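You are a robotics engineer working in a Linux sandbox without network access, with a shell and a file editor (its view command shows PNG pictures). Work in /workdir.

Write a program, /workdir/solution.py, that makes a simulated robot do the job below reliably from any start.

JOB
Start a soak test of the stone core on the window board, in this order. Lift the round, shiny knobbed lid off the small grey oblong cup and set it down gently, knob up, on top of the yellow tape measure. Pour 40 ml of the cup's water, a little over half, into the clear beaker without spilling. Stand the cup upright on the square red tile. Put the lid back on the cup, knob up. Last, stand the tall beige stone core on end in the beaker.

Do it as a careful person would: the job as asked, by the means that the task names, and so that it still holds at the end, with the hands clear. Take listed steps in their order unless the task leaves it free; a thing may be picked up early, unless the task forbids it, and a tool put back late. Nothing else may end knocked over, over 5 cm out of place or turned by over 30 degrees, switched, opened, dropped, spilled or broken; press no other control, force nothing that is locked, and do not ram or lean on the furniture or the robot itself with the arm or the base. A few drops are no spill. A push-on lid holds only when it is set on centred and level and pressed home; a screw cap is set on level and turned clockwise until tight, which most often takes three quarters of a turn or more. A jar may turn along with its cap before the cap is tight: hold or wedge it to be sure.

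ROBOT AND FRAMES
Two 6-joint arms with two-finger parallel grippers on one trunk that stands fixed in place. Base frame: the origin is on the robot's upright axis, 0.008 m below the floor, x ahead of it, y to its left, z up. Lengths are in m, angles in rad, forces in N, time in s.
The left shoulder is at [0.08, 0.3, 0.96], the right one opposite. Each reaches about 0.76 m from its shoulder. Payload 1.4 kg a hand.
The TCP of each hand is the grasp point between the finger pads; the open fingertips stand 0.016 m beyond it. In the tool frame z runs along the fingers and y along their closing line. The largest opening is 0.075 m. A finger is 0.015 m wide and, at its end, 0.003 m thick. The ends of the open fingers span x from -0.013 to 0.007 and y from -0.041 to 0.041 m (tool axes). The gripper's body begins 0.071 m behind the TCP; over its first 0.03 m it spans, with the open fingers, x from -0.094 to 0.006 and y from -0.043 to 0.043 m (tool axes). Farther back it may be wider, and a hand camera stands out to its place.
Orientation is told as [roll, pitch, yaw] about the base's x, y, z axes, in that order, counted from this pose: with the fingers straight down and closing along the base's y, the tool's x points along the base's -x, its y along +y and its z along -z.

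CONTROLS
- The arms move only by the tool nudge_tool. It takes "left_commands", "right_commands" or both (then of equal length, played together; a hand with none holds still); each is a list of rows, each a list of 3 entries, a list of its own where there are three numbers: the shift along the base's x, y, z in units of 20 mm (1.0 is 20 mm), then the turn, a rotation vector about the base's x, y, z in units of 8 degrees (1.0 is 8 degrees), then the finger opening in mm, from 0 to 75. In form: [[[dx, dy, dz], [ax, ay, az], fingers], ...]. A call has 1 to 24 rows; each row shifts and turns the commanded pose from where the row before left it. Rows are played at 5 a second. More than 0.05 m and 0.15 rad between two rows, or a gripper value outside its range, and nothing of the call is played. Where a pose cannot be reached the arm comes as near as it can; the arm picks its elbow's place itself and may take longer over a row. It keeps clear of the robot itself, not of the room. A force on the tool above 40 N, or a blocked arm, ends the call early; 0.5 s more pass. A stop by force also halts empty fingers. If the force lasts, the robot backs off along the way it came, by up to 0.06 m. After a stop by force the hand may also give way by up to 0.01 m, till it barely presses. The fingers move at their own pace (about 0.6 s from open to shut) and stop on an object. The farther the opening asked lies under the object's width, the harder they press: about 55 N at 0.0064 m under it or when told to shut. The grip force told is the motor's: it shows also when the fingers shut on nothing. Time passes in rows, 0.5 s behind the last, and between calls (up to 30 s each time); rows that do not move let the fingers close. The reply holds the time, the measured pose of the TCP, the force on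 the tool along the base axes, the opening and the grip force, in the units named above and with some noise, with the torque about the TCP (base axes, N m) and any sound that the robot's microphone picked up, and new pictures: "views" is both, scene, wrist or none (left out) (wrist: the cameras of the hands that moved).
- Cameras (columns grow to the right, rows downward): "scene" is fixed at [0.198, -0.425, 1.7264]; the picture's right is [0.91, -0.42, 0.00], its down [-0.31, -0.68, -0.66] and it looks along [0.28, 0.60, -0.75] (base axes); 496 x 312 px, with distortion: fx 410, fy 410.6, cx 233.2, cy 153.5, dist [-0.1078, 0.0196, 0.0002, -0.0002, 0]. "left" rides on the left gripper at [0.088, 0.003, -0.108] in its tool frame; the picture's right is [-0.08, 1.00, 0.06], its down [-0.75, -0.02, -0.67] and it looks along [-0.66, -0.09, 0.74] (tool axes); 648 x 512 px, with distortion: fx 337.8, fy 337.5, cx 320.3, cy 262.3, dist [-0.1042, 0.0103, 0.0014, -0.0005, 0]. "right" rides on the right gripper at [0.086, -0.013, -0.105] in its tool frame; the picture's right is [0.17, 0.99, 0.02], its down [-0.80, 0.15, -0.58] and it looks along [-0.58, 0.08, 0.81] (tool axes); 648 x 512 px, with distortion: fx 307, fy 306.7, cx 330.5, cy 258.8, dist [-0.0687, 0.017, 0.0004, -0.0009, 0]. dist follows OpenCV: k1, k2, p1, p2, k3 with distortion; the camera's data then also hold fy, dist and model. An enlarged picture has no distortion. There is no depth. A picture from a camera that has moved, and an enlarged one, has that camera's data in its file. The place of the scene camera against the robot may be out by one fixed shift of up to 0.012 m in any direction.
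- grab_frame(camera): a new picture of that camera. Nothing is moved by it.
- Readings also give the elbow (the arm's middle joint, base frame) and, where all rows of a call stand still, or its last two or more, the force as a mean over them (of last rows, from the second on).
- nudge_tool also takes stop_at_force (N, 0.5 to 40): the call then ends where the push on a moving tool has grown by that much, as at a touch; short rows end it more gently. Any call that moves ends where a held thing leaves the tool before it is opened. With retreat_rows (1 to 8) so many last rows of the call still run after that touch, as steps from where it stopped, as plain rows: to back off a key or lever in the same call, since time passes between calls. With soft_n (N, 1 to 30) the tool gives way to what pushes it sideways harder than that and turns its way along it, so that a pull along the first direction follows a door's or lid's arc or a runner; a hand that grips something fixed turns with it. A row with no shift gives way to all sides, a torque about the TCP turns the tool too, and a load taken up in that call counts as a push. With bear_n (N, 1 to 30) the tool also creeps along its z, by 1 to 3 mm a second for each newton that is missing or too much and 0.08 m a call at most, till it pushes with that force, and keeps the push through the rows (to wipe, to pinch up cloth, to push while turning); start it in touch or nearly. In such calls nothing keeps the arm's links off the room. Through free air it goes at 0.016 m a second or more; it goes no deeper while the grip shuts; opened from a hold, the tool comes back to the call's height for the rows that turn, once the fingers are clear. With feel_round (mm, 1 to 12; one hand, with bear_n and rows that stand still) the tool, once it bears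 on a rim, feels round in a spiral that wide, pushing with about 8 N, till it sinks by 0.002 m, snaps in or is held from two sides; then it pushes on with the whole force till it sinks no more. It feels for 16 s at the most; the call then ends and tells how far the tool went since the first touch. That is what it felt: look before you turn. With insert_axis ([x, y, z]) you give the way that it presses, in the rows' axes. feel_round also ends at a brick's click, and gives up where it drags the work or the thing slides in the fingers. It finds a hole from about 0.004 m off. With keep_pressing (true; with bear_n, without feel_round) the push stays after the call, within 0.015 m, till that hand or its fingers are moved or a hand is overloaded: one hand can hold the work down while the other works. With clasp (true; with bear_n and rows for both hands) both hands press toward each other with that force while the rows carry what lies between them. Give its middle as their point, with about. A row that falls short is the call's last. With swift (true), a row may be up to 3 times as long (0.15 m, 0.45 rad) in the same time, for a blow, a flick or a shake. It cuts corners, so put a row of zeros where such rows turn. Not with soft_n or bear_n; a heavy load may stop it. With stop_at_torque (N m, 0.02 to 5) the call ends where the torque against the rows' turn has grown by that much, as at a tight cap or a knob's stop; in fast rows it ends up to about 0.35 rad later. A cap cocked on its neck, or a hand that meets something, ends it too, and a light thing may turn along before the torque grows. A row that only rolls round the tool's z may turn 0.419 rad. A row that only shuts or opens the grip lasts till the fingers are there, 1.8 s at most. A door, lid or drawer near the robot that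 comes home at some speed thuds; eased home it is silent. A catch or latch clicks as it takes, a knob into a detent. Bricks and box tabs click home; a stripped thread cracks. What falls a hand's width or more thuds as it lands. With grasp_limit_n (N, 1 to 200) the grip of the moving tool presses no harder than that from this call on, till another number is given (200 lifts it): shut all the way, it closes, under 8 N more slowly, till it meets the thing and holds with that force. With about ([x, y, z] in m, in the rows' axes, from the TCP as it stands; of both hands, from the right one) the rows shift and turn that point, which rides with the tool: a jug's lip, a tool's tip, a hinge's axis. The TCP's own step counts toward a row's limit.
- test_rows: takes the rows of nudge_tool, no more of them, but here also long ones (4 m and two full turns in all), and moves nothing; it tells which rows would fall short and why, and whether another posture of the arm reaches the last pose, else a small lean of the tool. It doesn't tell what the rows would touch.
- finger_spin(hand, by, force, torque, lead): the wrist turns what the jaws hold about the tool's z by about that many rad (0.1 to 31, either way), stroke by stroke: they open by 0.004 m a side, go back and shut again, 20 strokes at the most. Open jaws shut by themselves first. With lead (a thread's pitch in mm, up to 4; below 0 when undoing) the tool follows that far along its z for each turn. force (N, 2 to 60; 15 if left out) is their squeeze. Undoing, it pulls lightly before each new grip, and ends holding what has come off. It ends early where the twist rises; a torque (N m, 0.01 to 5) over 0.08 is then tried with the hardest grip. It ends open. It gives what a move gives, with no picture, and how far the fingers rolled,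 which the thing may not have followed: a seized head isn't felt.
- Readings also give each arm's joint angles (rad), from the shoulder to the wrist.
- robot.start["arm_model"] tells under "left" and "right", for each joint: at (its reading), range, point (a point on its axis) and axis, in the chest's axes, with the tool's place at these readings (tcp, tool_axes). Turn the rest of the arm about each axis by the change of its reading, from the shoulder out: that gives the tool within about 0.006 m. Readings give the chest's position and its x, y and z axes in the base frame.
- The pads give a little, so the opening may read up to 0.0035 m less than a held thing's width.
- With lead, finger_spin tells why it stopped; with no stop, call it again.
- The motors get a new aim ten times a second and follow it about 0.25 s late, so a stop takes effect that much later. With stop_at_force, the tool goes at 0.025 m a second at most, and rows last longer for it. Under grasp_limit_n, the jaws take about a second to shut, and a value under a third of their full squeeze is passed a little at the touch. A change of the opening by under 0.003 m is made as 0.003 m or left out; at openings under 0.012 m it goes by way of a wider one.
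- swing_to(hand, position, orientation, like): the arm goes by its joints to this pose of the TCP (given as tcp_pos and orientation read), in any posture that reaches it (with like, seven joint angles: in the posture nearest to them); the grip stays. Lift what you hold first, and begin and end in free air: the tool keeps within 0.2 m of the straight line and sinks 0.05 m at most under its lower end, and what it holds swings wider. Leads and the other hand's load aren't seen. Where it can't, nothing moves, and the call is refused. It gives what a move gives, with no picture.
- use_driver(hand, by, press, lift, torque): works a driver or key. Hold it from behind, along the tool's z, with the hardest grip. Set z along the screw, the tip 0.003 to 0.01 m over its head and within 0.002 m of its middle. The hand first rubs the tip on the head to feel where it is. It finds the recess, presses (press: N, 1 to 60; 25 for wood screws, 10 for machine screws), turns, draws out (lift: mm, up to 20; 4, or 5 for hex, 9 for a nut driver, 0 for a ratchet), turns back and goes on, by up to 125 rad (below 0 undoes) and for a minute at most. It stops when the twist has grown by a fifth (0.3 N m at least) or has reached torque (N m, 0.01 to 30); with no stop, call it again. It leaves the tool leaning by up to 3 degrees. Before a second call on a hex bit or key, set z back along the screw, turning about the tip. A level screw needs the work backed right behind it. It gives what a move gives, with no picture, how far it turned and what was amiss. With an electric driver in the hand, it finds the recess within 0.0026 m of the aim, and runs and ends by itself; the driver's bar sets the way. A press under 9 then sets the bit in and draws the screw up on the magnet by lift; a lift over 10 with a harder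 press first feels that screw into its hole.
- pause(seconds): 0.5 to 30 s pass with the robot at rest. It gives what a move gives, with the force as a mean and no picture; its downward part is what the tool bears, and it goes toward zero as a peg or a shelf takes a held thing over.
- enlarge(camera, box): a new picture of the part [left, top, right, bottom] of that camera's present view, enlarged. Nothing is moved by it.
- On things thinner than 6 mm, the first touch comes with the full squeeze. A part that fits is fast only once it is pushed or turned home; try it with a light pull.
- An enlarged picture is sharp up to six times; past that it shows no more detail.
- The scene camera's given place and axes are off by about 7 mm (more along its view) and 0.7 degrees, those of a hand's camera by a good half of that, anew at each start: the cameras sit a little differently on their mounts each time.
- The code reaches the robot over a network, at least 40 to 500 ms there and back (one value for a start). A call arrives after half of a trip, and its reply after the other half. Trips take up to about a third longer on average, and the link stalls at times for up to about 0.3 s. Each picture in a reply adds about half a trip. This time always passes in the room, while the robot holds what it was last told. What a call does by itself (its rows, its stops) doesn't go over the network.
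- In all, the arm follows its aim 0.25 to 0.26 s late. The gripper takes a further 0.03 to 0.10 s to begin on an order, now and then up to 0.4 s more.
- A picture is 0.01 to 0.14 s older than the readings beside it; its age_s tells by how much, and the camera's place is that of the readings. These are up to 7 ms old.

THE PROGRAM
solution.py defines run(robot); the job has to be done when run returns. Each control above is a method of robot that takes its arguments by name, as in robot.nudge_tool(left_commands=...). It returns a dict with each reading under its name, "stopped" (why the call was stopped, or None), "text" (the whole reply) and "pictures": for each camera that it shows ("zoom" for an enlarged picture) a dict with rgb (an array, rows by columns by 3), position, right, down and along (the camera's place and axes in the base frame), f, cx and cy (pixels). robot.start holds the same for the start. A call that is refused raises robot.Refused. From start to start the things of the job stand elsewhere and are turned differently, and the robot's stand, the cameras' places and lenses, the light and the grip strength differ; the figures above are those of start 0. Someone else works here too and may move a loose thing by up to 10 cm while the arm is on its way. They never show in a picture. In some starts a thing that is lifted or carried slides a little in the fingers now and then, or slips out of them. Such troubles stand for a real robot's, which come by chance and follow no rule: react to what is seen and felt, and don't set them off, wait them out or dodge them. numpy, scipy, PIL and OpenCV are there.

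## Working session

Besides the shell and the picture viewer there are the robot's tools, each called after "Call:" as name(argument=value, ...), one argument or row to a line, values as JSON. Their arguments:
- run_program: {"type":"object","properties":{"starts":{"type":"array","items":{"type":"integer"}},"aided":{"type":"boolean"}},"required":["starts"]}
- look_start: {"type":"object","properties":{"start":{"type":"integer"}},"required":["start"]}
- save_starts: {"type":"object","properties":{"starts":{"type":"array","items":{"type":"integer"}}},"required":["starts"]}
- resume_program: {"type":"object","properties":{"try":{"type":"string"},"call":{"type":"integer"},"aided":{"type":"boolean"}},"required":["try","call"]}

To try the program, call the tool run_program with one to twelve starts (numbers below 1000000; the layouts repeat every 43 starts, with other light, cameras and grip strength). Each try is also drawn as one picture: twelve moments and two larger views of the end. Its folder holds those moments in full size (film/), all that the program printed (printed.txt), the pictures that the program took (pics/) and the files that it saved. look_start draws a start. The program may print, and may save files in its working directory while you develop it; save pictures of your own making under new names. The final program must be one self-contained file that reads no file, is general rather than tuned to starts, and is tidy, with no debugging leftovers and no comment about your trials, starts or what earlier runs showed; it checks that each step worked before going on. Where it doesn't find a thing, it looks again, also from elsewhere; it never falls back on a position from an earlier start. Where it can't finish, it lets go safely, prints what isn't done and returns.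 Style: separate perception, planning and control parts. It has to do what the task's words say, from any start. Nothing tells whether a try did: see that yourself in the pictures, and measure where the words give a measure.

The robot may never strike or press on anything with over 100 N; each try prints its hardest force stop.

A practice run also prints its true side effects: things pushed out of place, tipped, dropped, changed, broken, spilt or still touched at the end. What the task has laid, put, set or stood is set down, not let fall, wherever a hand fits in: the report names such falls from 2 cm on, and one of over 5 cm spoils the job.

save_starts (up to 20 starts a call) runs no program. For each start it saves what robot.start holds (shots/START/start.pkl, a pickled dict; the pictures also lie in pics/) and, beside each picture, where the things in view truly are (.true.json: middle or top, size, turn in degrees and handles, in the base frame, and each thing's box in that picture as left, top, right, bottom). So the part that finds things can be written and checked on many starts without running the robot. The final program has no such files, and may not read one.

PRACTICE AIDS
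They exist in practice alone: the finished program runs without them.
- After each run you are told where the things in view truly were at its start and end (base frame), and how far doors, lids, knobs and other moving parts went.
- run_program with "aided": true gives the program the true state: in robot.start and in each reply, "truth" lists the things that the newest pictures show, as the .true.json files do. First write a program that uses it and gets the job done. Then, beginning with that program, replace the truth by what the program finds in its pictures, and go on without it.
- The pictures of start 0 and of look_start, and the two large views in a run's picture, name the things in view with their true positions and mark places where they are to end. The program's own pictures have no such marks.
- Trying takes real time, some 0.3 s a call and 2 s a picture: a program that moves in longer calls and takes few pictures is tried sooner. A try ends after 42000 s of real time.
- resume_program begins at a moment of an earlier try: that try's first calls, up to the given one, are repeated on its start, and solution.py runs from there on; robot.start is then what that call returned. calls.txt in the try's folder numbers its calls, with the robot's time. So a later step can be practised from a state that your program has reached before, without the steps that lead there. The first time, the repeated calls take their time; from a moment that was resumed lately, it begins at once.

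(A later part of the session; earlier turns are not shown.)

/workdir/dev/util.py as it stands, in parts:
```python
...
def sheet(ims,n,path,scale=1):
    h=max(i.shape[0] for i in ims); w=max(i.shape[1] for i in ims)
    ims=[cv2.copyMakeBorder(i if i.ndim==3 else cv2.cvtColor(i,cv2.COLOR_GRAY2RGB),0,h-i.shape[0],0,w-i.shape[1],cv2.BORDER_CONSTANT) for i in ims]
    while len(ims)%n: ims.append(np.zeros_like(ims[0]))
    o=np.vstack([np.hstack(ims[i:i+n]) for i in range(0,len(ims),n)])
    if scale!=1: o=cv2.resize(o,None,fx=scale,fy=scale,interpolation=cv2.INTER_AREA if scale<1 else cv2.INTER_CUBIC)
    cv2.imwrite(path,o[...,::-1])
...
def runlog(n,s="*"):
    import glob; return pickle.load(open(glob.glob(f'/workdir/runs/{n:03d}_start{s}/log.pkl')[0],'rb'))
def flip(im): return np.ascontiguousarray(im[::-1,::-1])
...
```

```bash
cd /workdir && cat dev/vis0.py tmp/t2.py tmp/fing.py
```

```text
import numpy as np, cv2
from functools import lru_cache, cached_property
from scipy.spatial.transform import Rotation
from scipy.optimize import least_squares
def turn(v): return Rotation.from_rotvec(v).as_matrix()
def turn_of(R): return Rotation.from_matrix(R).as_rotvec()
def pose(p=(0,0,0),R=None):
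    T=np.eye(4); T[:3,3]=p
    if R is not None: T[:3,:3]=R
    return T
inv=np.linalg.inv
def apply(T,X): return np.asarray(X)@T[:3,:3].T+T[:3,3]
def nudged(T,d): return pose(T[:3,3]+d[:3],turn(d[3:])@T[:3,:3])
def tool_pose(r,side): return pose(r[side+'_tcp_pos'],Rotation.from_euler('xyz',r[side+'_orientation']).as_matrix()@np.diag([-1.,1,-1]))
@lru_cache(8)
def pixel_rays(lens,size):
    u,v=np.meshgrid(np.arange(size[0],dtype=np.float32),np.arange(size[1],dtype=np.float32))
    return unproject(lens,np.stack([u,v],-1)).astype(np.float32)
def distort(lens,x,y):
    k1,k2,p1,p2=lens[4:8]; r=x*x+y*y; g=1+r*(k1+k2*r)
    return x*g+2*p1*x*y+p2*(r+2*x*x), y*g+p1*(r+2*y*y)+2*p2*x*y
def unproject(lens,uv):
    a=(uv[...,0]-lens[2])/lens[0]; b=(uv[...,1]-lens[3])/lens[1]; x,y=a,b
    for _ in range(12):
        dx,dy=distort(lens,x,y); x,y=x+a-dx,y+b-dy
    return np.stack([x,y,np.ones_like(x)],-1)
class View:
    def __init__(s,p,r=None,side=None):
        s.rgb=p['rgb']; s.size=s.rgb.shape[1::-1]
        s.lens=tuple(map(float,(p['f'],p.get('fy',p['f']),p['cx'],p['cy'],*p.get('dist',np.zeros(5))[:4])))
        s.pose=pose(p['position'],Rotation.from_matrix(np.c_[p['right'],p['down'],p['along']]).as_matrix()); s.read=s.pose.copy()
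        s.side=side; s.free=np.ones(s.rgb.shape[:2],np.uint8); s.r=r
        if side:
            s.tool=tool_pose(r,side); s.mount=inv(s.tool)@s.pose; s.q=np.array(r[side+'_joint angles'])[[0,1,3,4,5,6]]; s.opening=r[side+'_opening']
            h=s.opening/2
            parts=[[(x,sg*(h+y),z) for x,y,z in [(.006,-.003,.019),(.006,.006,.019),(-.016,-.003,.019),(.008,-.003,-.075),(.008,.024,-.075),(-.085,-.003,-.075),(.008,.024,-.055)]] for sg in(1,-1)]
            parts.append([(x,y,z) for x in(.008,-.09) for y in(-.062,.062) for z in(-.068,-.10)]); parts.append([(x,y,z) for x in(-.015,-.07) for y in(-.035,.035) for z in(-.09,-.13)])
            for P in parts:
                P=np.array(P); P=(P[:,None]+P[None]).reshape(-1,3)/2
                cv2.fillConvexPoly(s.free,cv2.convexHull(s.project(apply(s.tool,P)).astype(np.int32)),0)
            s.free=cv2.erode(s.free,np.ones((9,9)))
    def project(s,X):
        d=(np.asarray(X)-s.pose[:3,3])@s.pose[:3,:3]; z=np.maximum(d[...,2],0.45*np.hypot(d[...,0],d[...,1])+1e-9)
        x,y=distort(s.lens,d[...,0]/z,d[...,1]/z)
        return np.stack([s.lens[0]*x+s.lens[2],s.lens[1]*y+s.lens[3]],-1)
    def cast(s,rays,z):
        d=rays@s.pose[:3,:3].T.astype(rays.dtype); t=(s.pose[2,3]-z)/np.maximum(-d[...,2],1e-3)
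        return s.pose[:3,3]+d*t[...,None]
    def on_plane(s,uv,z): return s.cast(unproject(s.lens,np.asarray(uv,float)),z)
    @cached_property
    def log(s): return np.log(s.rgb.astype(np.float32)+20)
    def pic(s): return dict(rgb=s.rgb,position=s.pose[:3,3],right=s.pose[:3,0],down=s.pose[:3,1],along=s.pose[:3,2],f=s.lens[0],fy=s.lens[1],cx=s.lens[2],cy=s.lens[3],dist=s.lens[4:])
def texture(im,sig=0.8): return cv2.GaussianBlur(im,(0,0),sig)-cv2.GaussianBlur(im,(0,0),3.5)
def match(ref,valid,im,reach,half=9,step=14):
    ref=texture(ref); im=cv2.copyMakeBorder(texture(im),reach,reach,reach,reach,cv2.BORDER_CONSTANT)
    ok=cv2.erode(valid.astype(np.uint8),np.ones((2*half+3,)*2),borderValue=0); A=[];B=[]
    for y,x in np.argwhere(ok[::step,::step])*step:
        sc=cv2.matchTemplate(im[y-half:y+half+2*reach+1,x-half:x+half+2*reach+1],ref[y-half:y+half+1,x-half:x+half+1],cv2.TM_CCOEFF_NORMED)
        _,best,_,(i,j)=cv2.minMaxLoc(sc)
        if best<0.65 or min(i,j)==0 or max(i,j)==2*reach: continue
        n=sc[j-1:j+2,i-1:i+2]; c=(n[0,0]+n[2,2]-n[0,2]-n[2,0])/4
        H=-np.array([[n[1,0]+n[1,2]-2*best,c],[c,n[0,1]+n[2,1]-2*best]]); e=np.linalg.eigvalsh(H)
        if e[0]<max(0.012,0.08*e[1]): continue
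        d=np.linalg.solve(H,[(n[1,2]-n[1,0])/2,(n[2,1]-n[0,1])/2])
        A.append((x,y));B.append((x+i-reach+d[0],y+j-reach+d[1]))
    return np.array(A,float).reshape(-1,2),np.array(B).reshape(-1,2)
def pair(a,b,z,reach,area):
    X=b.cast(pixel_rays(b.lens,b.size),z); uv=a.project(X).astype(np.float32)
    ratio=(a.lens[0]/np.linalg.norm(a.pose[:3,3]-[.5,.1,z]))/(b.lens[0]/np.linalg.norm(b.pose[:3,3]-[.5,.1,z]))
    ref=cv2.remap(cv2.GaussianBlur(a.log,(0,0),max(.3,.5*ratio)),uv,None,cv2.INTER_LINEAR); valid=(cv2.remap(a.free,uv,None,cv2.INTER_NEAREST)>0)&(b.free>0)&area(X)
    A,B=match(ref,valid,b.log,reach)
    if len(A)<10: return None
    ra=unproject(b.lens,A); rb=unproject(b.lens,B)
    H,m=cv2.findHomography(ra[:,:2],rb[:,:2],cv2.RANSAC,1.2/b.lens[0])
    if H is None or m.sum()<10: return None
    m=m.ravel()>0
    return unproject(a.lens,a.project(b.cast(ra[m],z))),B[m]
def hide(v,T,pad=0.004):
    from util import circ,rect
    for n,t in T.items():
        if 'size' not in t: continue
        s=np.array(t['size'])+2*pad
        P=np.vstack([circ(t['centre'],s[0]/2,z) if n in('plug','test beaker','stone core') else rect(t['centre'],s,t['yaw'],z) for z in t['foot_top_z']])
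        d=(P-v.pose[:3,3])@v.pose[:3,2]
        if (d>0.02).any(): cv2.fillConvexPoly(v.free,cv2.convexHull(v.project(P).astype(np.int32)),0)
import sys,time; sys.path.insert(0,'/workdir/dev')
from util import *; from vis0 import *
cv2.setNumThreads(1)
np.set_printoptions(precision=2,suppress=True,linewidth=200)
s=int(sys.argv[1]); T=truth(s); z=T['gauging cup']['foot_top_z'][0]+.0005
log=runlog(7,s); V=[View(r['pictures']['left'],r,'left') for r in log[1:] if 'left' in r['pictures']]
Z=[View(r['pictures']['zoom']) for r in log if 'zoom' in r['pictures']]
area=lambda X:(X[...,0]>.47)&(X[...,0]<.78)&(X[...,1]>-.25)&(X[...,1]<.55)
def bundle(V,M,z,fixed=()):
    n=len(V)
    for it in range(8):
        H=np.zeros((6*n,6*n)); g=np.zeros(6*n); rr=[]
        for i,v in enumerate(V):
            w=np.array([1/.01]*3+[1/.06]*3)**2*(1 if v.side else .1); e=np.r_[v.pose[:3,3]-v.read[:3,3],turn_of(v.pose[:3,:3]@v.read[:3,:3].T)]
            H[6*i:6*i+6,6*i:6*i+6]+=np.diag(w); g[6*i:6*i+6]+=w*e
        for i,j,ra,uv in M:
            f=lambda:(V[j].project(V[i].cast(ra,z))-uv).ravel()
            r=f(); J=[]
            for k in(i,j):
                P=V[k].pose
                for d in np.eye(6)*1e-6: V[k].pose=nudged(P,d); J.append((f()-r)/1e-6)
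                V[k].pose=P
            J=np.array(J).T; e=np.hypot(*r.reshape(-1,2).T); rr+=list(e); w=np.repeat(1/(1+(e/max(.6,30*.3**it))**2),2)/.5**2
            ix=np.r_[6*i:6*i+6,6*j:6*j+6]; H[np.ix_(ix,ix)]+=J.T@(J*w[:,None]); g[ix]+=J.T@(w*r)
        d=-np.linalg.solve(H,g)
        for i,v in enumerate(V): v.pose=nudged(v.pose,d[6*i:6*i+6])
    print('median px',np.median(rr),len(rr))
A=Z+V; M=[]
for j in range(1,len(A)):
    for i in {1,3,j-1}:
        if i<j:
            m=pair(A[i],A[j],z,36,area)
            if m and len(m[0])>20: M.append((i,j,*m))
bundle(A,M,z)
for v in A: hide(v,T)
M=[]
for j in range(1,len(A)):
    for i in {0,1,2,3,j-1,j-2,j-3,j-5}:
        if 0<=i<j:
            m=pair(A[i],A[j],z,5,area)
            if m and len(m[0])>12: M.append((i,j,*m))
bundle(A,M,z)
cnt=[sum(len(m[2]) for m in M if k in m[:2]) for k in range(len(A))]
for v in Z: print('scene',(v.pose-v.read)[:3,3]*1000,np.degrees(turn_of(v.pose[:3,:3]@v.read[:3,:3].T)))
pickle.dump([(v.q,v.pose,v.mount,v.tool,c,v.r['cmd']) for v,c in zip(V,cnt[3:])],open(f'tmp/poses{s}.pkl','wb'))
pickle.dump([v.pose for v in A],open(f'tmp/allposes{s}.pkl','wb'))
for v,c in zip(V,cnt[3:]):
    Tt=v.pose@inv(v.mount)
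    if s==6: print(c,v.q,(Tt-v.tool)[:3,3]*1000,np.degrees(turn_of(Tt[:3,:3]@v.tool[:3,:3].T)))
import sys; sys.path.insert(0,'/workdir/dev')
from util import *; from sol import *
np.set_printoptions(precision=1,suppress=True,linewidth=200)
G=[]
d=start(0); L=Linkage(d,'left'); P=posture_of(d,'left',L); print(L.forward(P.joints)[0][:3,3]*1000,P.tool[:3,3]*1000,(L.inverse(P.tool)[0]-P.joints)*1000,L.limits,L.base*1000,L.upper,L.fore,L.neck,L.straight)
R_=Linkage(d,'right'); P=posture_of(d,'right',R_); print((R_.inverse(P.tool)[0]-P.joints)*1000)
E=ArmErrors(L); G.append([View(r['pictures']['left'],E,posture_of(r,'left',L)) for r in [runlog(3)[i] for i in(4,6,8)]+[runlog(4)[i] for i in (6,14,15,17,27)]])
for i in list(range(33))+[43,44,50,54,86]:
    d=start(i)
    for s in['left','right']:
        L=Linkage(d,s); G.append([View(d['pictures'][s],ArmErrors(L),posture_of(d,s,L))])
V=np.array([[.004,.0008,.017],[.004,.0035,.017],[.0035,.0092,-.011],[.005,.0225,-.050],[-.016,0,.005],[-.055,0,-.045]])
chains=lambda V,o:both_fingers(V[:4],o)+both_fingers(V[4:],o)
F=np.diag([.004]*3+[.004]*3); D=[np.eye(4) for g in G]
for it in range(5):
    H=np.eye(18)/.002**2; g_=np.zeros(18); S=[]
    for k,g in enumerate(G):
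        v=g[0]; f=OutlineFitter(lambda e:chain_outline(chains(V,v.posture.opening)),[v],F,None).fit(v.tool); D[k]=inv(v.tool)@f.pose; S.append(f.support)
        for v in g:
            T=v.tool@D[k]; p,t=chain_outline(chains(V,v.posture.opening)); pr=EdgeProbe(v,v.tones(.7),apply(T,p),t@T[:3,:3].T,4); o,w=pr.nearest(np.zeros(len(p)),1.5); w=np.minimum(w,1)*(1 if k==0 else .02)
            J=[]
            for e in np.eye(18):
                p2,_=chain_outline(chains(V+1e-8*e.reshape(6,3),v.posture.opening)); J.append(((v.project(apply(T,p2))-pr.pixels)*pr.normals).sum(1)/1e-8)
            J=np.array(J).T; H+=J.T@(J*w[:,None]); g_+=J.T@(w*o)
            if k==0 and it==4: print(v.posture.opening,'rms %.2f'%np.sqrt((w*o*o).sum()/w.sum()))
    V=V+np.linalg.solve(H,g_).reshape(6,3); X=np.array([step_between(np.eye(4),x) for x in D]); m=np.median(X,0); m[1]=0; m[3]=m[5]=0; V=apply(nudged(np.eye(4),m),V)
    print('mean',X.mean(0)*1000,'med',np.median(X,0)*1000,'sd',X.std(0)*1000,'support',np.round(np.percentile(S,[0,10,50,100]),2).tolist(),X[0]*1000)
print((V).round(4).tolist()); print(np.sort(norm(X[:,:3],axis=1))*1000)
ims=[]
for k in list(np.argsort(S)[:3])+[0]:
    v=G[k][-1]; ims.append(dots(v,apply(v.tool@D[k],chain_outline(chains(V,v.posture.opening))[0]),k=2)[360:800,250:1100])
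sheet(ims,2,'tmp/a.png')
```

```bash
cd /workdir && cat dev/kin.py dev/ex2.py dev/ex3.py dev/ex4.py dev/ex5.py; cat shots/0/pics/000_scene.true.json | head -80
```

```text
import numpy as np, pickle, time
from scipy.spatial.transform import Rotation as Rot
def rv(v): return Rot.from_rotvec(v).as_matrix()
def logR(R): return Rot.from_matrix(R).as_rotvec()
DOWN=np.diag([-1.,1,-1])
def toolR(pitch,yaw,roll=0):
    "degrees: pitch from straight down toward azimuth yaw; roll about the fingers"
    p,y,r=np.radians([pitch,yaw,roll]); return rv([0,0,y])@rv([0,-p,0])@DOWN@rv([0,0,r])
class Kin:
    def __init__(s,start,side):
        m=start['arm_model'][side]; k=[0,1,3,4,5,6]
        s.at=np.array(m['at'])[k]; s.rng=np.array(m['range'])[k]
        c=np.array([0,0,.96]); s.pt=np.array(m['point'])[k]+c; s.ax=np.array(m['axis'])[k]; s.ax/=np.linalg.norm(s.ax,axis=1)[:,None]
        s.tcp=np.array(m['tcp'])+c; s.R=Rot.from_matrix(np.array(m['tool_axes']).T).as_matrix()
        s.sg=-1 if side=='left' else 1
        s.w=(s.pt[4]-s.tcp)@s.R; s.w[0]=((s.pt[5]-s.tcp)@s.R)[0]; s.w[1]=0
    def fk(s,q,all=False):
        R=np.eye(3); t=np.zeros(3); P=[];A=[]
        for i in range(6):
            P.append(R@s.pt[i]+t);A.append(R@s.ax[i])
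            Ri=rv(s.ax[i]*(q[i]-s.at[i])); t=t+R@(s.pt[i]-Ri@s.pt[i]); R=R@Ri
        if all: return R@s.tcp+t,R@s.R,np.array(P),np.array(A)
        return R@s.tcp+t,R@s.R
    def ik(s,p,R,q0):
        q=np.array(q0,float)
        for _ in range(60):
            p1,R1,P,A=s.fk(q,True); e=np.r_[p-p1,0.2*logR(R@R1.T)]
            if np.linalg.norm(e)<1e-5: break
            J=np.vstack([np.cross(A,p1-P).T,0.2*A.T]); d=np.linalg.solve(J.T@J+1e-5*np.eye(6),J.T@e)
            q=np.clip(q+d*min(1,0.4/np.abs(d).max()),s.rng[:,0],s.rng[:,1])
        return q,np.linalg.norm(e)
class Arm:
    def __init__(s,robot,side,log):
        s.robot=robot;s.side=side;s.k=Kin(robot.start,side) if 'arm_model' in robot.start else None;s.log=log;s.upd(robot.start); s.cp=s.p.copy(); s.cR=s.R.copy(); s.g=75
    def upd(s,r):
        s.r=r;s.p=np.array(r[s.side+'_tcp_pos']);s.R=Rot.from_euler('xyz',r[s.side+'_orientation']).as_matrix()@DOWN
        s.q=np.array(r[s.side+'_joint angles'])[[0,1,3,4,5,6]]
    def play(s,poses,g=None,**kw):
        rows=[]
        if g is not None: s.g=g
        for p,R in poses:
            rows.append([((p-s.cp)/0.02).tolist(),(np.degrees(logR(R@s.cR.T))/8).tolist(),s.g]); s.cp=np.array(p);s.cR=R
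        v=kw.pop('views',None)
        for i in range(0,len(rows),24):
            k=dict(kw)
            if v and i+24>=len(rows): k['views']=v
            r=s.robot.nudge_tool(**{s.side+'_commands':rows[i:i+24]},**k); s.upd(r)
            if r['stopped']: print('STOP',r['stopped']); break
        r['cmd']=(s.side,s.cp.copy(),s.cR.copy()); s.log.append(r)
        print(s.side,'t',r['time_s'],'p',s.p,'err mm',np.round((s.p-s.cp)*1000,1),'deg',np.round(np.degrees(logR(s.R@s.cR.T)),2),'F',r[s.side+'_wrist_force'],'open',r[s.side+'_opening'])
        return r
    def line(s,p,R=None,step=0.03,astep=0.1,hold=1,**kw):
        R=s.cR if R is None else R; p=np.array(p,float); w=logR(R@s.cR.T)
        n=int(max(1,np.ceil(np.linalg.norm(p-s.cp)/step),np.ceil(np.linalg.norm(w)/astep)))
        return s.play([(s.cp+(p-s.cp)*t,rv(w*t)@s.cR) for t in list(np.arange(1,n+1)/n)+[1]*hold],**kw)
def proj(p,X):
    X=np.asarray(X,float); d=X-p['position']
    z=d@p['along']; x=d@p['right']/z; y=d@p['down']/z
    k=p.get('dist',np.zeros(5)); r=x*x+y*y; g=1+k[0]*r+k[1]*r*r
    return np.stack([p['f']*x*g+p['cx'],p['f']*y*g+p['cy']],-1),z
def zoom(robot,log,cam,pic,X,size):
    uv,z=proj(pic,X); h=pic['f']*size/z/2; H,W=pic['rgb'].shape[:2]; w=h*W/H
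    box=[max(0,uv[0]-w),max(0,uv[1]-h),min(W,uv[0]+w),min(H,uv[1]+h)]
    r=robot.enlarge(camera=cam,box=[int(b) for b in box]); log.append(r); return r
def tr(r,n):
    return next((t for t in r.get('truth') or [] if t['name']==n),None)
def run(robot):
    log=[robot.start]
    try:
        print(robot.start.keys())
        L=Arm(robot,'left',log); L.g=0
        old=pickle.load(open('/workdir/runs/004_start0/log.pkl','rb'))
        _,L.cp,L.cR=[r['cmd'] for r in old if 'cmd' in r and r['cmd'][0]=='left'][-1]
        R=Arm(robot,'right',log); _,R.cp,R.cR=[r['cmd'] for r in old if 'cmd' in r and r['cmd'][0]=='right'][-1]
        r=R.line([.45,-.04,.965],toolR(28,60),views='wrist',hold=2); pr=r['pictures']['right']
        ps=old[0]['pictures']['scene']
        zoom(robot,log,'right',pr,[.55,.109,.925],.20)
        Rc=rv([0,0,np.radians(-16)]); c=np.array([.466,.175,1.025])
        lip=L.R.T@(c+Rc@[.048,-.028,.0375]-L.p); up=L.R.T@[0,0,1]
        print('lip',lip)
        for roll,z in [(40,1.03),(60,1.0),(68,.99),(72,.985),(76,.985),(80,.985),(84,.985),(88,.985),(92,.985),(60,1.0)]:
            T=toolR(48,-15,roll); p=np.array([.55,.119,z])-T@lip
            r=L.line(p,T,step=.01,astep=.06,hold=6,views='wrist'); print(roll,np.degrees(np.arccos((L.R@up)[2])),tr(r,'gauging cup'),tr(r,'test beaker'),[l for l in r['text'].split('\n') if not l.startswith(('left_','right_','chest'))])
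            if roll>60 or z==1.0: zoom(robot,log,'right',pr,[.55,.109,.925],.20)
        zoom(robot,log,'scene',ps,[.55,.109,.925],.20)
        zoom(robot,log,'right',pr,[.55,.109,.875],.10)
    finally:
        pickle.dump(log,open('log.pkl','wb'))
def run(robot):
    log=[robot.start]; t0=time.time()
    try:
        L=Arm(robot,'left',log); L.g=0
        old=pickle.load(open('/workdir/runs/005_start0/log.pkl','rb'))
        _,L.cp,L.cR=[r['cmd'] for r in old if 'cmd' in r and r['cmd'][0]=='left'][-1]
        R=Arm(robot,'right',log); _,R.cp,R.cR=[r['cmd'] for r in old if 'cmd' in r and r['cmd'][0]=='right'][-1]
        pr=[r['pictures']['right'] for r in old if 'right' in r['pictures']][-1]
        ps=pickle.load(open('/workdir/shots/0/start.pkl','rb'))['pictures']['scene']
        for s in [2,5]:
            robot.pause(seconds=s); print('real',time.time()-t0)
            zoom(robot,log,'right',pr,[.55,.109,.875],.10); print('real',time.time()-t0)
        r=L.line([.505,.3,1.0],toolR(45,0),step=.01,astep=.08);print('real',time.time()-t0)
        r=L.line([.505,.3,.952],toolR(45,0),step=.01,astep=.08,views='wrist');print(tr(r,'gauging cup'))
        L.line(L.cp,g=75,hold=2); L.line([.40,.3,1.06],toolR(25,0)); print('real',time.time()-t0)
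        zoom(robot,log,'right',pr,[.55,.109,.875],.10); print('real',time.time()-t0)
        zoom(robot,log,'scene',ps,[.55,.109,.9],.14)
        zoom(robot,log,'scene',ps,[.505,.3,.93],.14)
        R.line([.40,-.08,.98],toolR(30,55))
        r=R.line([.465,-.02,.915],toolR(45,58),views='wrist',hold=2); pr=r['pictures']['right']
        zoom(robot,log,'right',pr,[.55,.109,.875],.10); print('real',time.time()-t0)
        R.line([.33,-.14,.98],toolR(32,45))
        r=L.line([.50,.3,1.02],toolR(26,0),views='wrist',hold=2)
        zoom(robot,log,'left',r['pictures']['left'],[.505,.3,.93],.14)
    finally:
        pickle.dump(log,open('log.pkl','wb'))
def jmove(A,q1,hold=2,**kw):
    q0,_=A.k.ik(A.cp,A.cR,A.q); n=1
    while True:
        P=[A.k.fk(q0+(q1-q0)*t) for t in np.arange(n+1)/n]
        if all(np.linalg.norm(a[0]-b[0])<.035 and np.linalg.norm(logR(a[1]@b[1].T))<.135 for a,b in zip(P,P[1:])): break
        n+=1
    return A.play(P[1:]+[P[-1]]*hold,**kw)
def run(robot):
    log=[robot.start]; print('wall',time.time())
    try:
        L=Arm(robot,'left',log); R=Arm(robot,'right',log); rs=np.random.RandomState(int(robot.start['pictures']['left']['f']*10))
        R.line([.235,-.40,1.0],toolR(0,0))
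        L.line([0.29,0.30,1.02],toolR(5,0))
        L.line([0.33,0.30,1.12],toolR(25,0),views='wrist',hold=2)
        ps=robot.start['pictures']['scene']
        for y in [-.05,.2,.4]: zoom(robot,log,'scene',ps,[.58,y,.87],.3)
        pts=np.array([[0,0,.016],[.09,0,-.108],[-.09,.06,-.08],[-.09,-.06,-.08],[0,.06,-.06],[0,-.06,-.06]])
        pl=robot.start['pictures']['left']; Rc=L.k.R.T@np.c_[pl['right'],pl['down'],pl['along']]
        B=np.array([[x,y,.865] for x in np.arange(.5,.73,.03) for y in np.arange(-.2,.45,.03)])
        def safe(q):
            p,T=L.k.fk(q); W=p+pts@T.T
            return W[:,2].min()>1.05 and W[:,0].max()<.66 and W[:,1].max()<.42 and W[:,1].min()>-.14 and W[:,0].min()>.2
        n=0
        while n<22:
            q=np.array([rs.uniform(-.1,.85),rs.uniform(-.2,1.2),rs.uniform(.4,1.9),rs.uniform(-.2,1.5),rs.uniform(.6,2.5),rs.uniform(-1.9,1.9)])
            if n%2 and (q[1]<.5 or (n%4==1 and q[3]>.7)): continue
            if not safe(q): continue
            p,T=L.k.fk(q); d=(B-p-T@pts[1])@T@Rc
            if ((abs(d[:,0])<.9*d[:,2])&(d[:,1]>-.7*d[:,2])&(d[:,1]<-.1*d[:,2])).sum()<50: continue
            if not all(safe(L.q+(q-L.q)*t) for t in np.linspace(.1,1,8)): continue
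            jmove(L,q,views='wrist'); n+=1
        for j in [1,2,3,0,5]:
            for d in [.01,.01,.01,.01,-.01,-.01,-.01,-.01,-.01,-.01]:
                q=q.copy(); q[j]+=d; jmove(L,q,hold=0)
    finally:
        pickle.dump(log,open('log.pkl','wb')); print('wall',time.time())
{"time_s": 0.0, "things": [{"name": "plug", "centre": [0.442, -0.056, 0.961], "size": [0.068, 0.068, 0.027], "yaw": 100.0, "tilt": 0, "foot_top_z": [0.948, 0.975], "handles": [[0.442, -0.056, 0.97]], "box": [252, 228, 284, 258]}, {"name": "tape measure", "centre": [0.431, 0.08, 0.899], "size": [0.079, 0.062, 0.052], "yaw": 145.0, "tilt": 0, "foot_top_z": [0.873, 0.925], "box": [219, 193, 254, 226]}, {"name": "gauging cup", "centre": [0.442, -0.056, 0.91], "size": [0.1, 0.06, 0.075], "yaw": 100.0, "tilt": 0, "foot_top_z": [0.873, 0.948], "box": [245, 222, 292, 278]}, {"name": "test beaker", "centre": [0.55, 0.109, 0.918], "size": [0.082, 0.08, 0.09], "yaw": 87.0, "tilt": 0, "foot_top_z": [0.873, 0.963], "box": [259, 155, 294, 202]}, {"name": "lifted quarry tile", "centre": [0.505, 0.3, 0.883], "size": [0.15, 0.15, 0.02], "yaw": 157.0, "tilt": 0, "foot_top_z": [0.873, 0.893], "box": [200, 121, 256, 166]}, {"name": "stone core", "centre": [0.543, -0.148, 0.945], "size": [0.056, 0.056, 0.145], "yaw": -9.0, "tilt": 0, "foot_top_z": [0.873, 1.018], "box": [313, 232, 353, 288]}, {"name": "yellow card", "centre": [0.402, -0.178, 0.874], "corners": [[0.424, -0.208, 0.873], [0.43, -0.154, 0.873], [0.381, -0.148, 0.873], [0.374, -0.202, 0.873]], "top_z": 0.874, "own_corners": [[0.381, -0.148, 0.873], [0.374, -0.202, 0.873], [0.424, -0.208, 0.873], [0.43, -0.154, 0.873]], "lies_open": 1.0}, {"name": "scrap of red barrier tape", "centre": [0.493, -0.242, 0.878], "corners": [[0.572, -0.258, 0.875], [0.567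, -0.209, 0.873], [0.414, -0.227, 0.873], [0.421, -0.278, 0.877]], "top_z": 0.889, "own_corners": [[0.414, -0.227, 0.873], [0.421, -0.278, 0.877], [0.572, -0.258, 0.875], [0.567, -0.209, 0.873]], "lies_open": 0.81, "box": [308, 296, 366, 327]}, {"name": "tape measure hook", "centre": [0.398, 0.103, 0.885], "moves": "slides", "axis": [-0.82, 0.57, 0.0], "now": -0.0, "shut_open": [0.0, 0.07]}, {"name": "laser level power button", "centre": [0.521, 0.597, 0.915], "handles": [[0.517, 0.598, 0.915]], "moves": "slides", "axis": [0.93, -0.36, 0.0], "now": -0.0, "shut_open": [0.0, 0.003]}, {"name": "laser level", "centre": [0.584, 0.573, 0.993], "size": [0.165, 0.155, 0.241], "yaw": -111.0, "tilt": 0, "foot_top_z": [0.873, 1.114], "box": [190, 17, 241, 97]}, {"name": "laser level head", "centre": [0.589, 0.571, 1.028], "moves": "turns", "axis": [0.0, 0.0, 1.0], "pivot": [0.589, 0.571, 1.013], "now": 0.0, "shut_open": [0.0, 360.0], "box": [209, 45, 223, 50]}]}
```

View /workdir/start0/pics/000_scene.png

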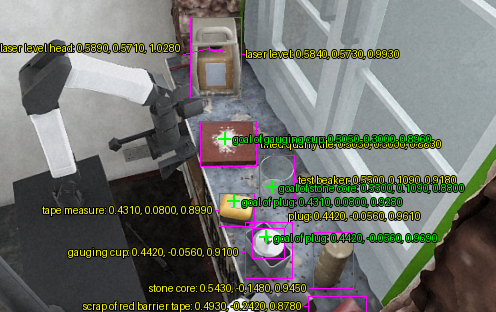

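```bash
cd /workdir && cat > tmp/v.py <<'E'
import sys; sys.path.insert(0,'/workdir/dev')
from util import *
for n in (3,4,5,6):
    log=runlog(n); print(n,[(i,list(r['pictures'])) for i,r in enumerate(log) if r['pictures']])
log=runlog(3); ims=[flip(r['pictures']['left']['rgb']) for r in log if 'left' in r['pictures']]
sheet(ims[:9],3,'tmp/a.png',.8)
E
python3 tmp/v.py
```

```text
3 [(0, ['scene', 'right', 'left']), (4, ['left']), (5, ['left']), (6, ['left']), (7, ['left']), (8, ['left']), (9, ['left']), (10, ['left']), (11, ['left']), (12, ['zoom']), (13, ['zoom']), (14, ['zoom'])]
4 [(0, ['scene', 'right', 'left']), (3, ['right']), (4, ['zoom']), (6, ['left']), (7, ['left']), (8, ['right']), (10, ['left']), (11, ['right']), (12, ['zoom']), (13, ['zoom']), (14, ['left']), (15, ['left']), (17, ['left']), (18, ['zoom']), (19, ['left']), (20, ['left']), (21, ['left']), (22, ['right']), (24, ['left']), (25, ['right']), (27, ['left']), (28, ['right']), (29, ['right']), (30, ['zoom'])]
5 [(0, ['zoom']), (1, ['right']), (2, ['zoom']), (3, ['left']), (4, ['left']), (5, ['zoom']), (6, ['left']), (7, ['zoom']), (8, ['left']), (9, ['zoom']), (10, ['left']), (11, ['zoom']), (12, ['left']), (13, ['zoom']), (14, ['left']), (15, ['zoom']), (16, ['left']), (17, ['zoom']), (18, ['left']), (19, ['zoom']), (20, ['left']), (21, ['zoom']), (22, ['zoom']), (23, ['zoom'])]
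6 [(0, ['zoom']), (1, ['zoom']), (2, ['zoom']), (4, ['left']), (7, ['zoom']), (8, ['zoom']), (9, ['zoom']), (11, ['right']), (12, ['zoom']), (14, ['left']), (15, ['zoom'])]
```

View /workdir/tmp/a.png

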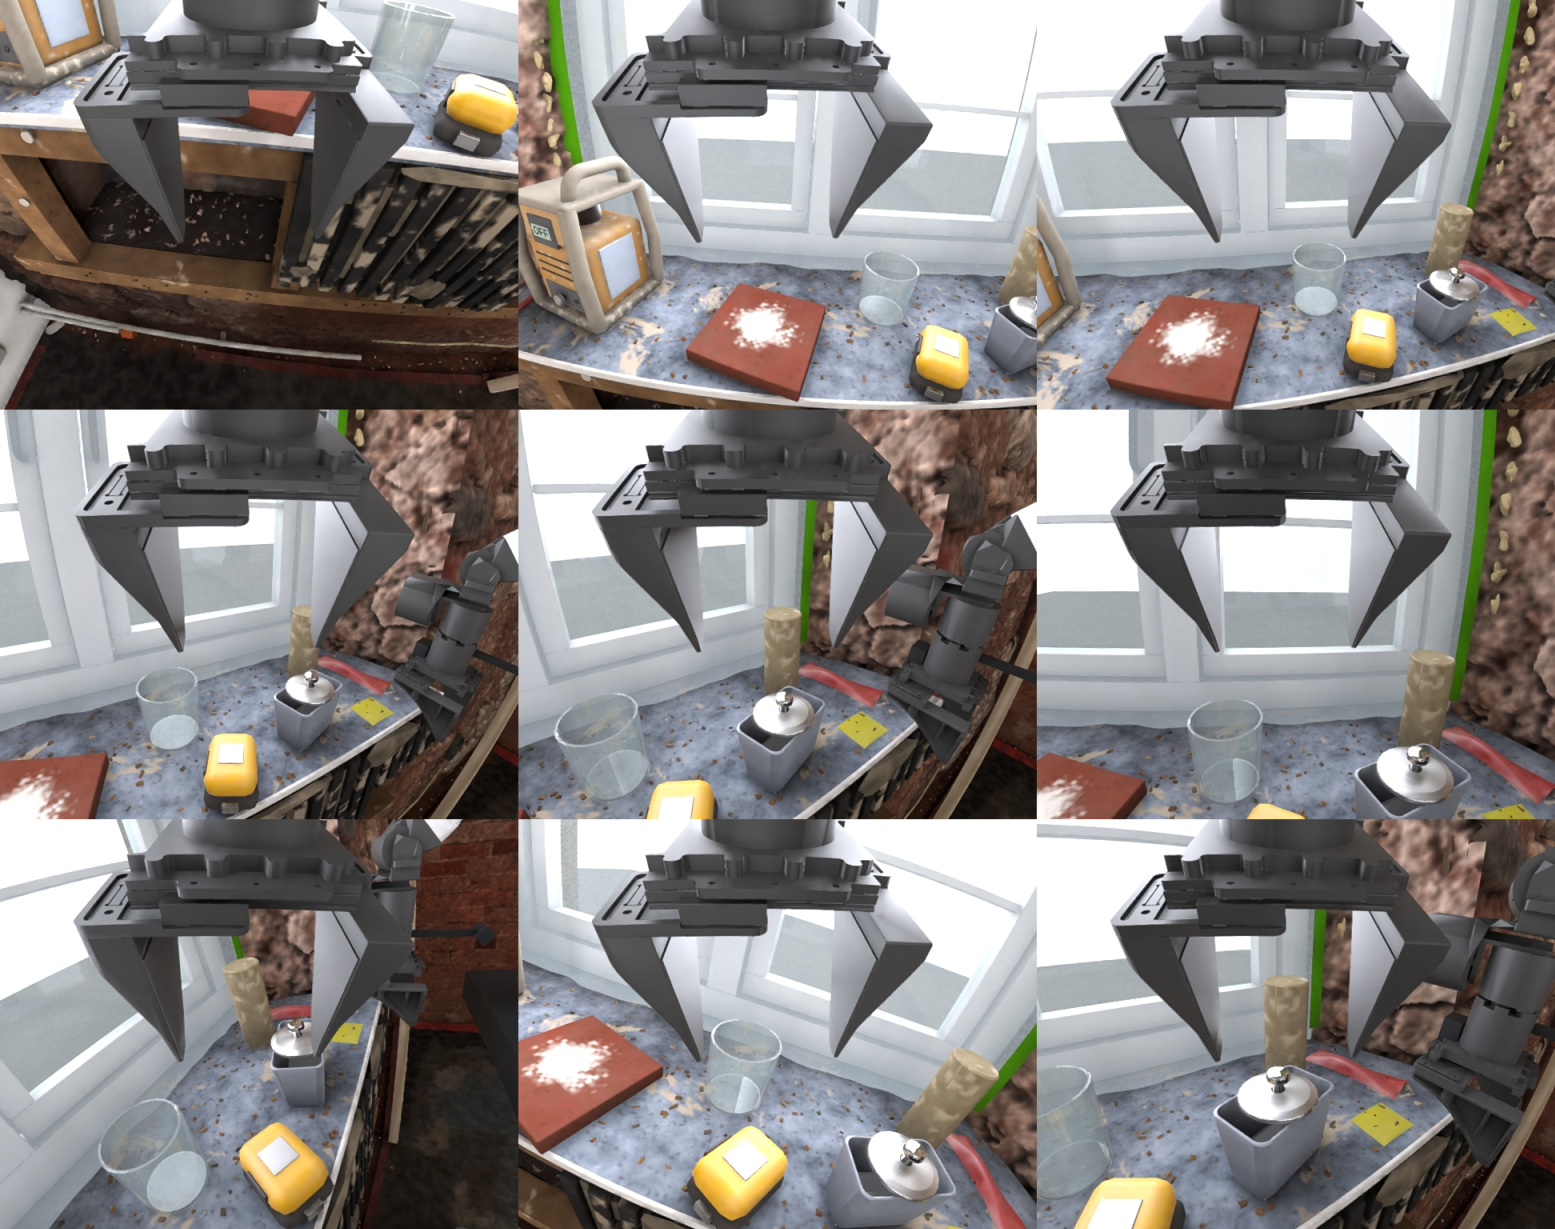

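```bash
cd /workdir && cat > tmp/v.py <<'E'
import sys; sys.path.insert(0,'/workdir/dev')
from util import *
L={n:runlog(n) for n in (4,5,6)}
ims=[flip(list(L[n][i]['pictures'].values())[0]['rgb']) for n,i in [(4,4),(4,12),(4,13),(4,18),(4,30),(6,15),(4,10),(4,24),(6,12)]]
sheet(ims[:9],3,'tmp/a.png',1)
E
python3 tmp/v.py
```

```text
(no output)
```

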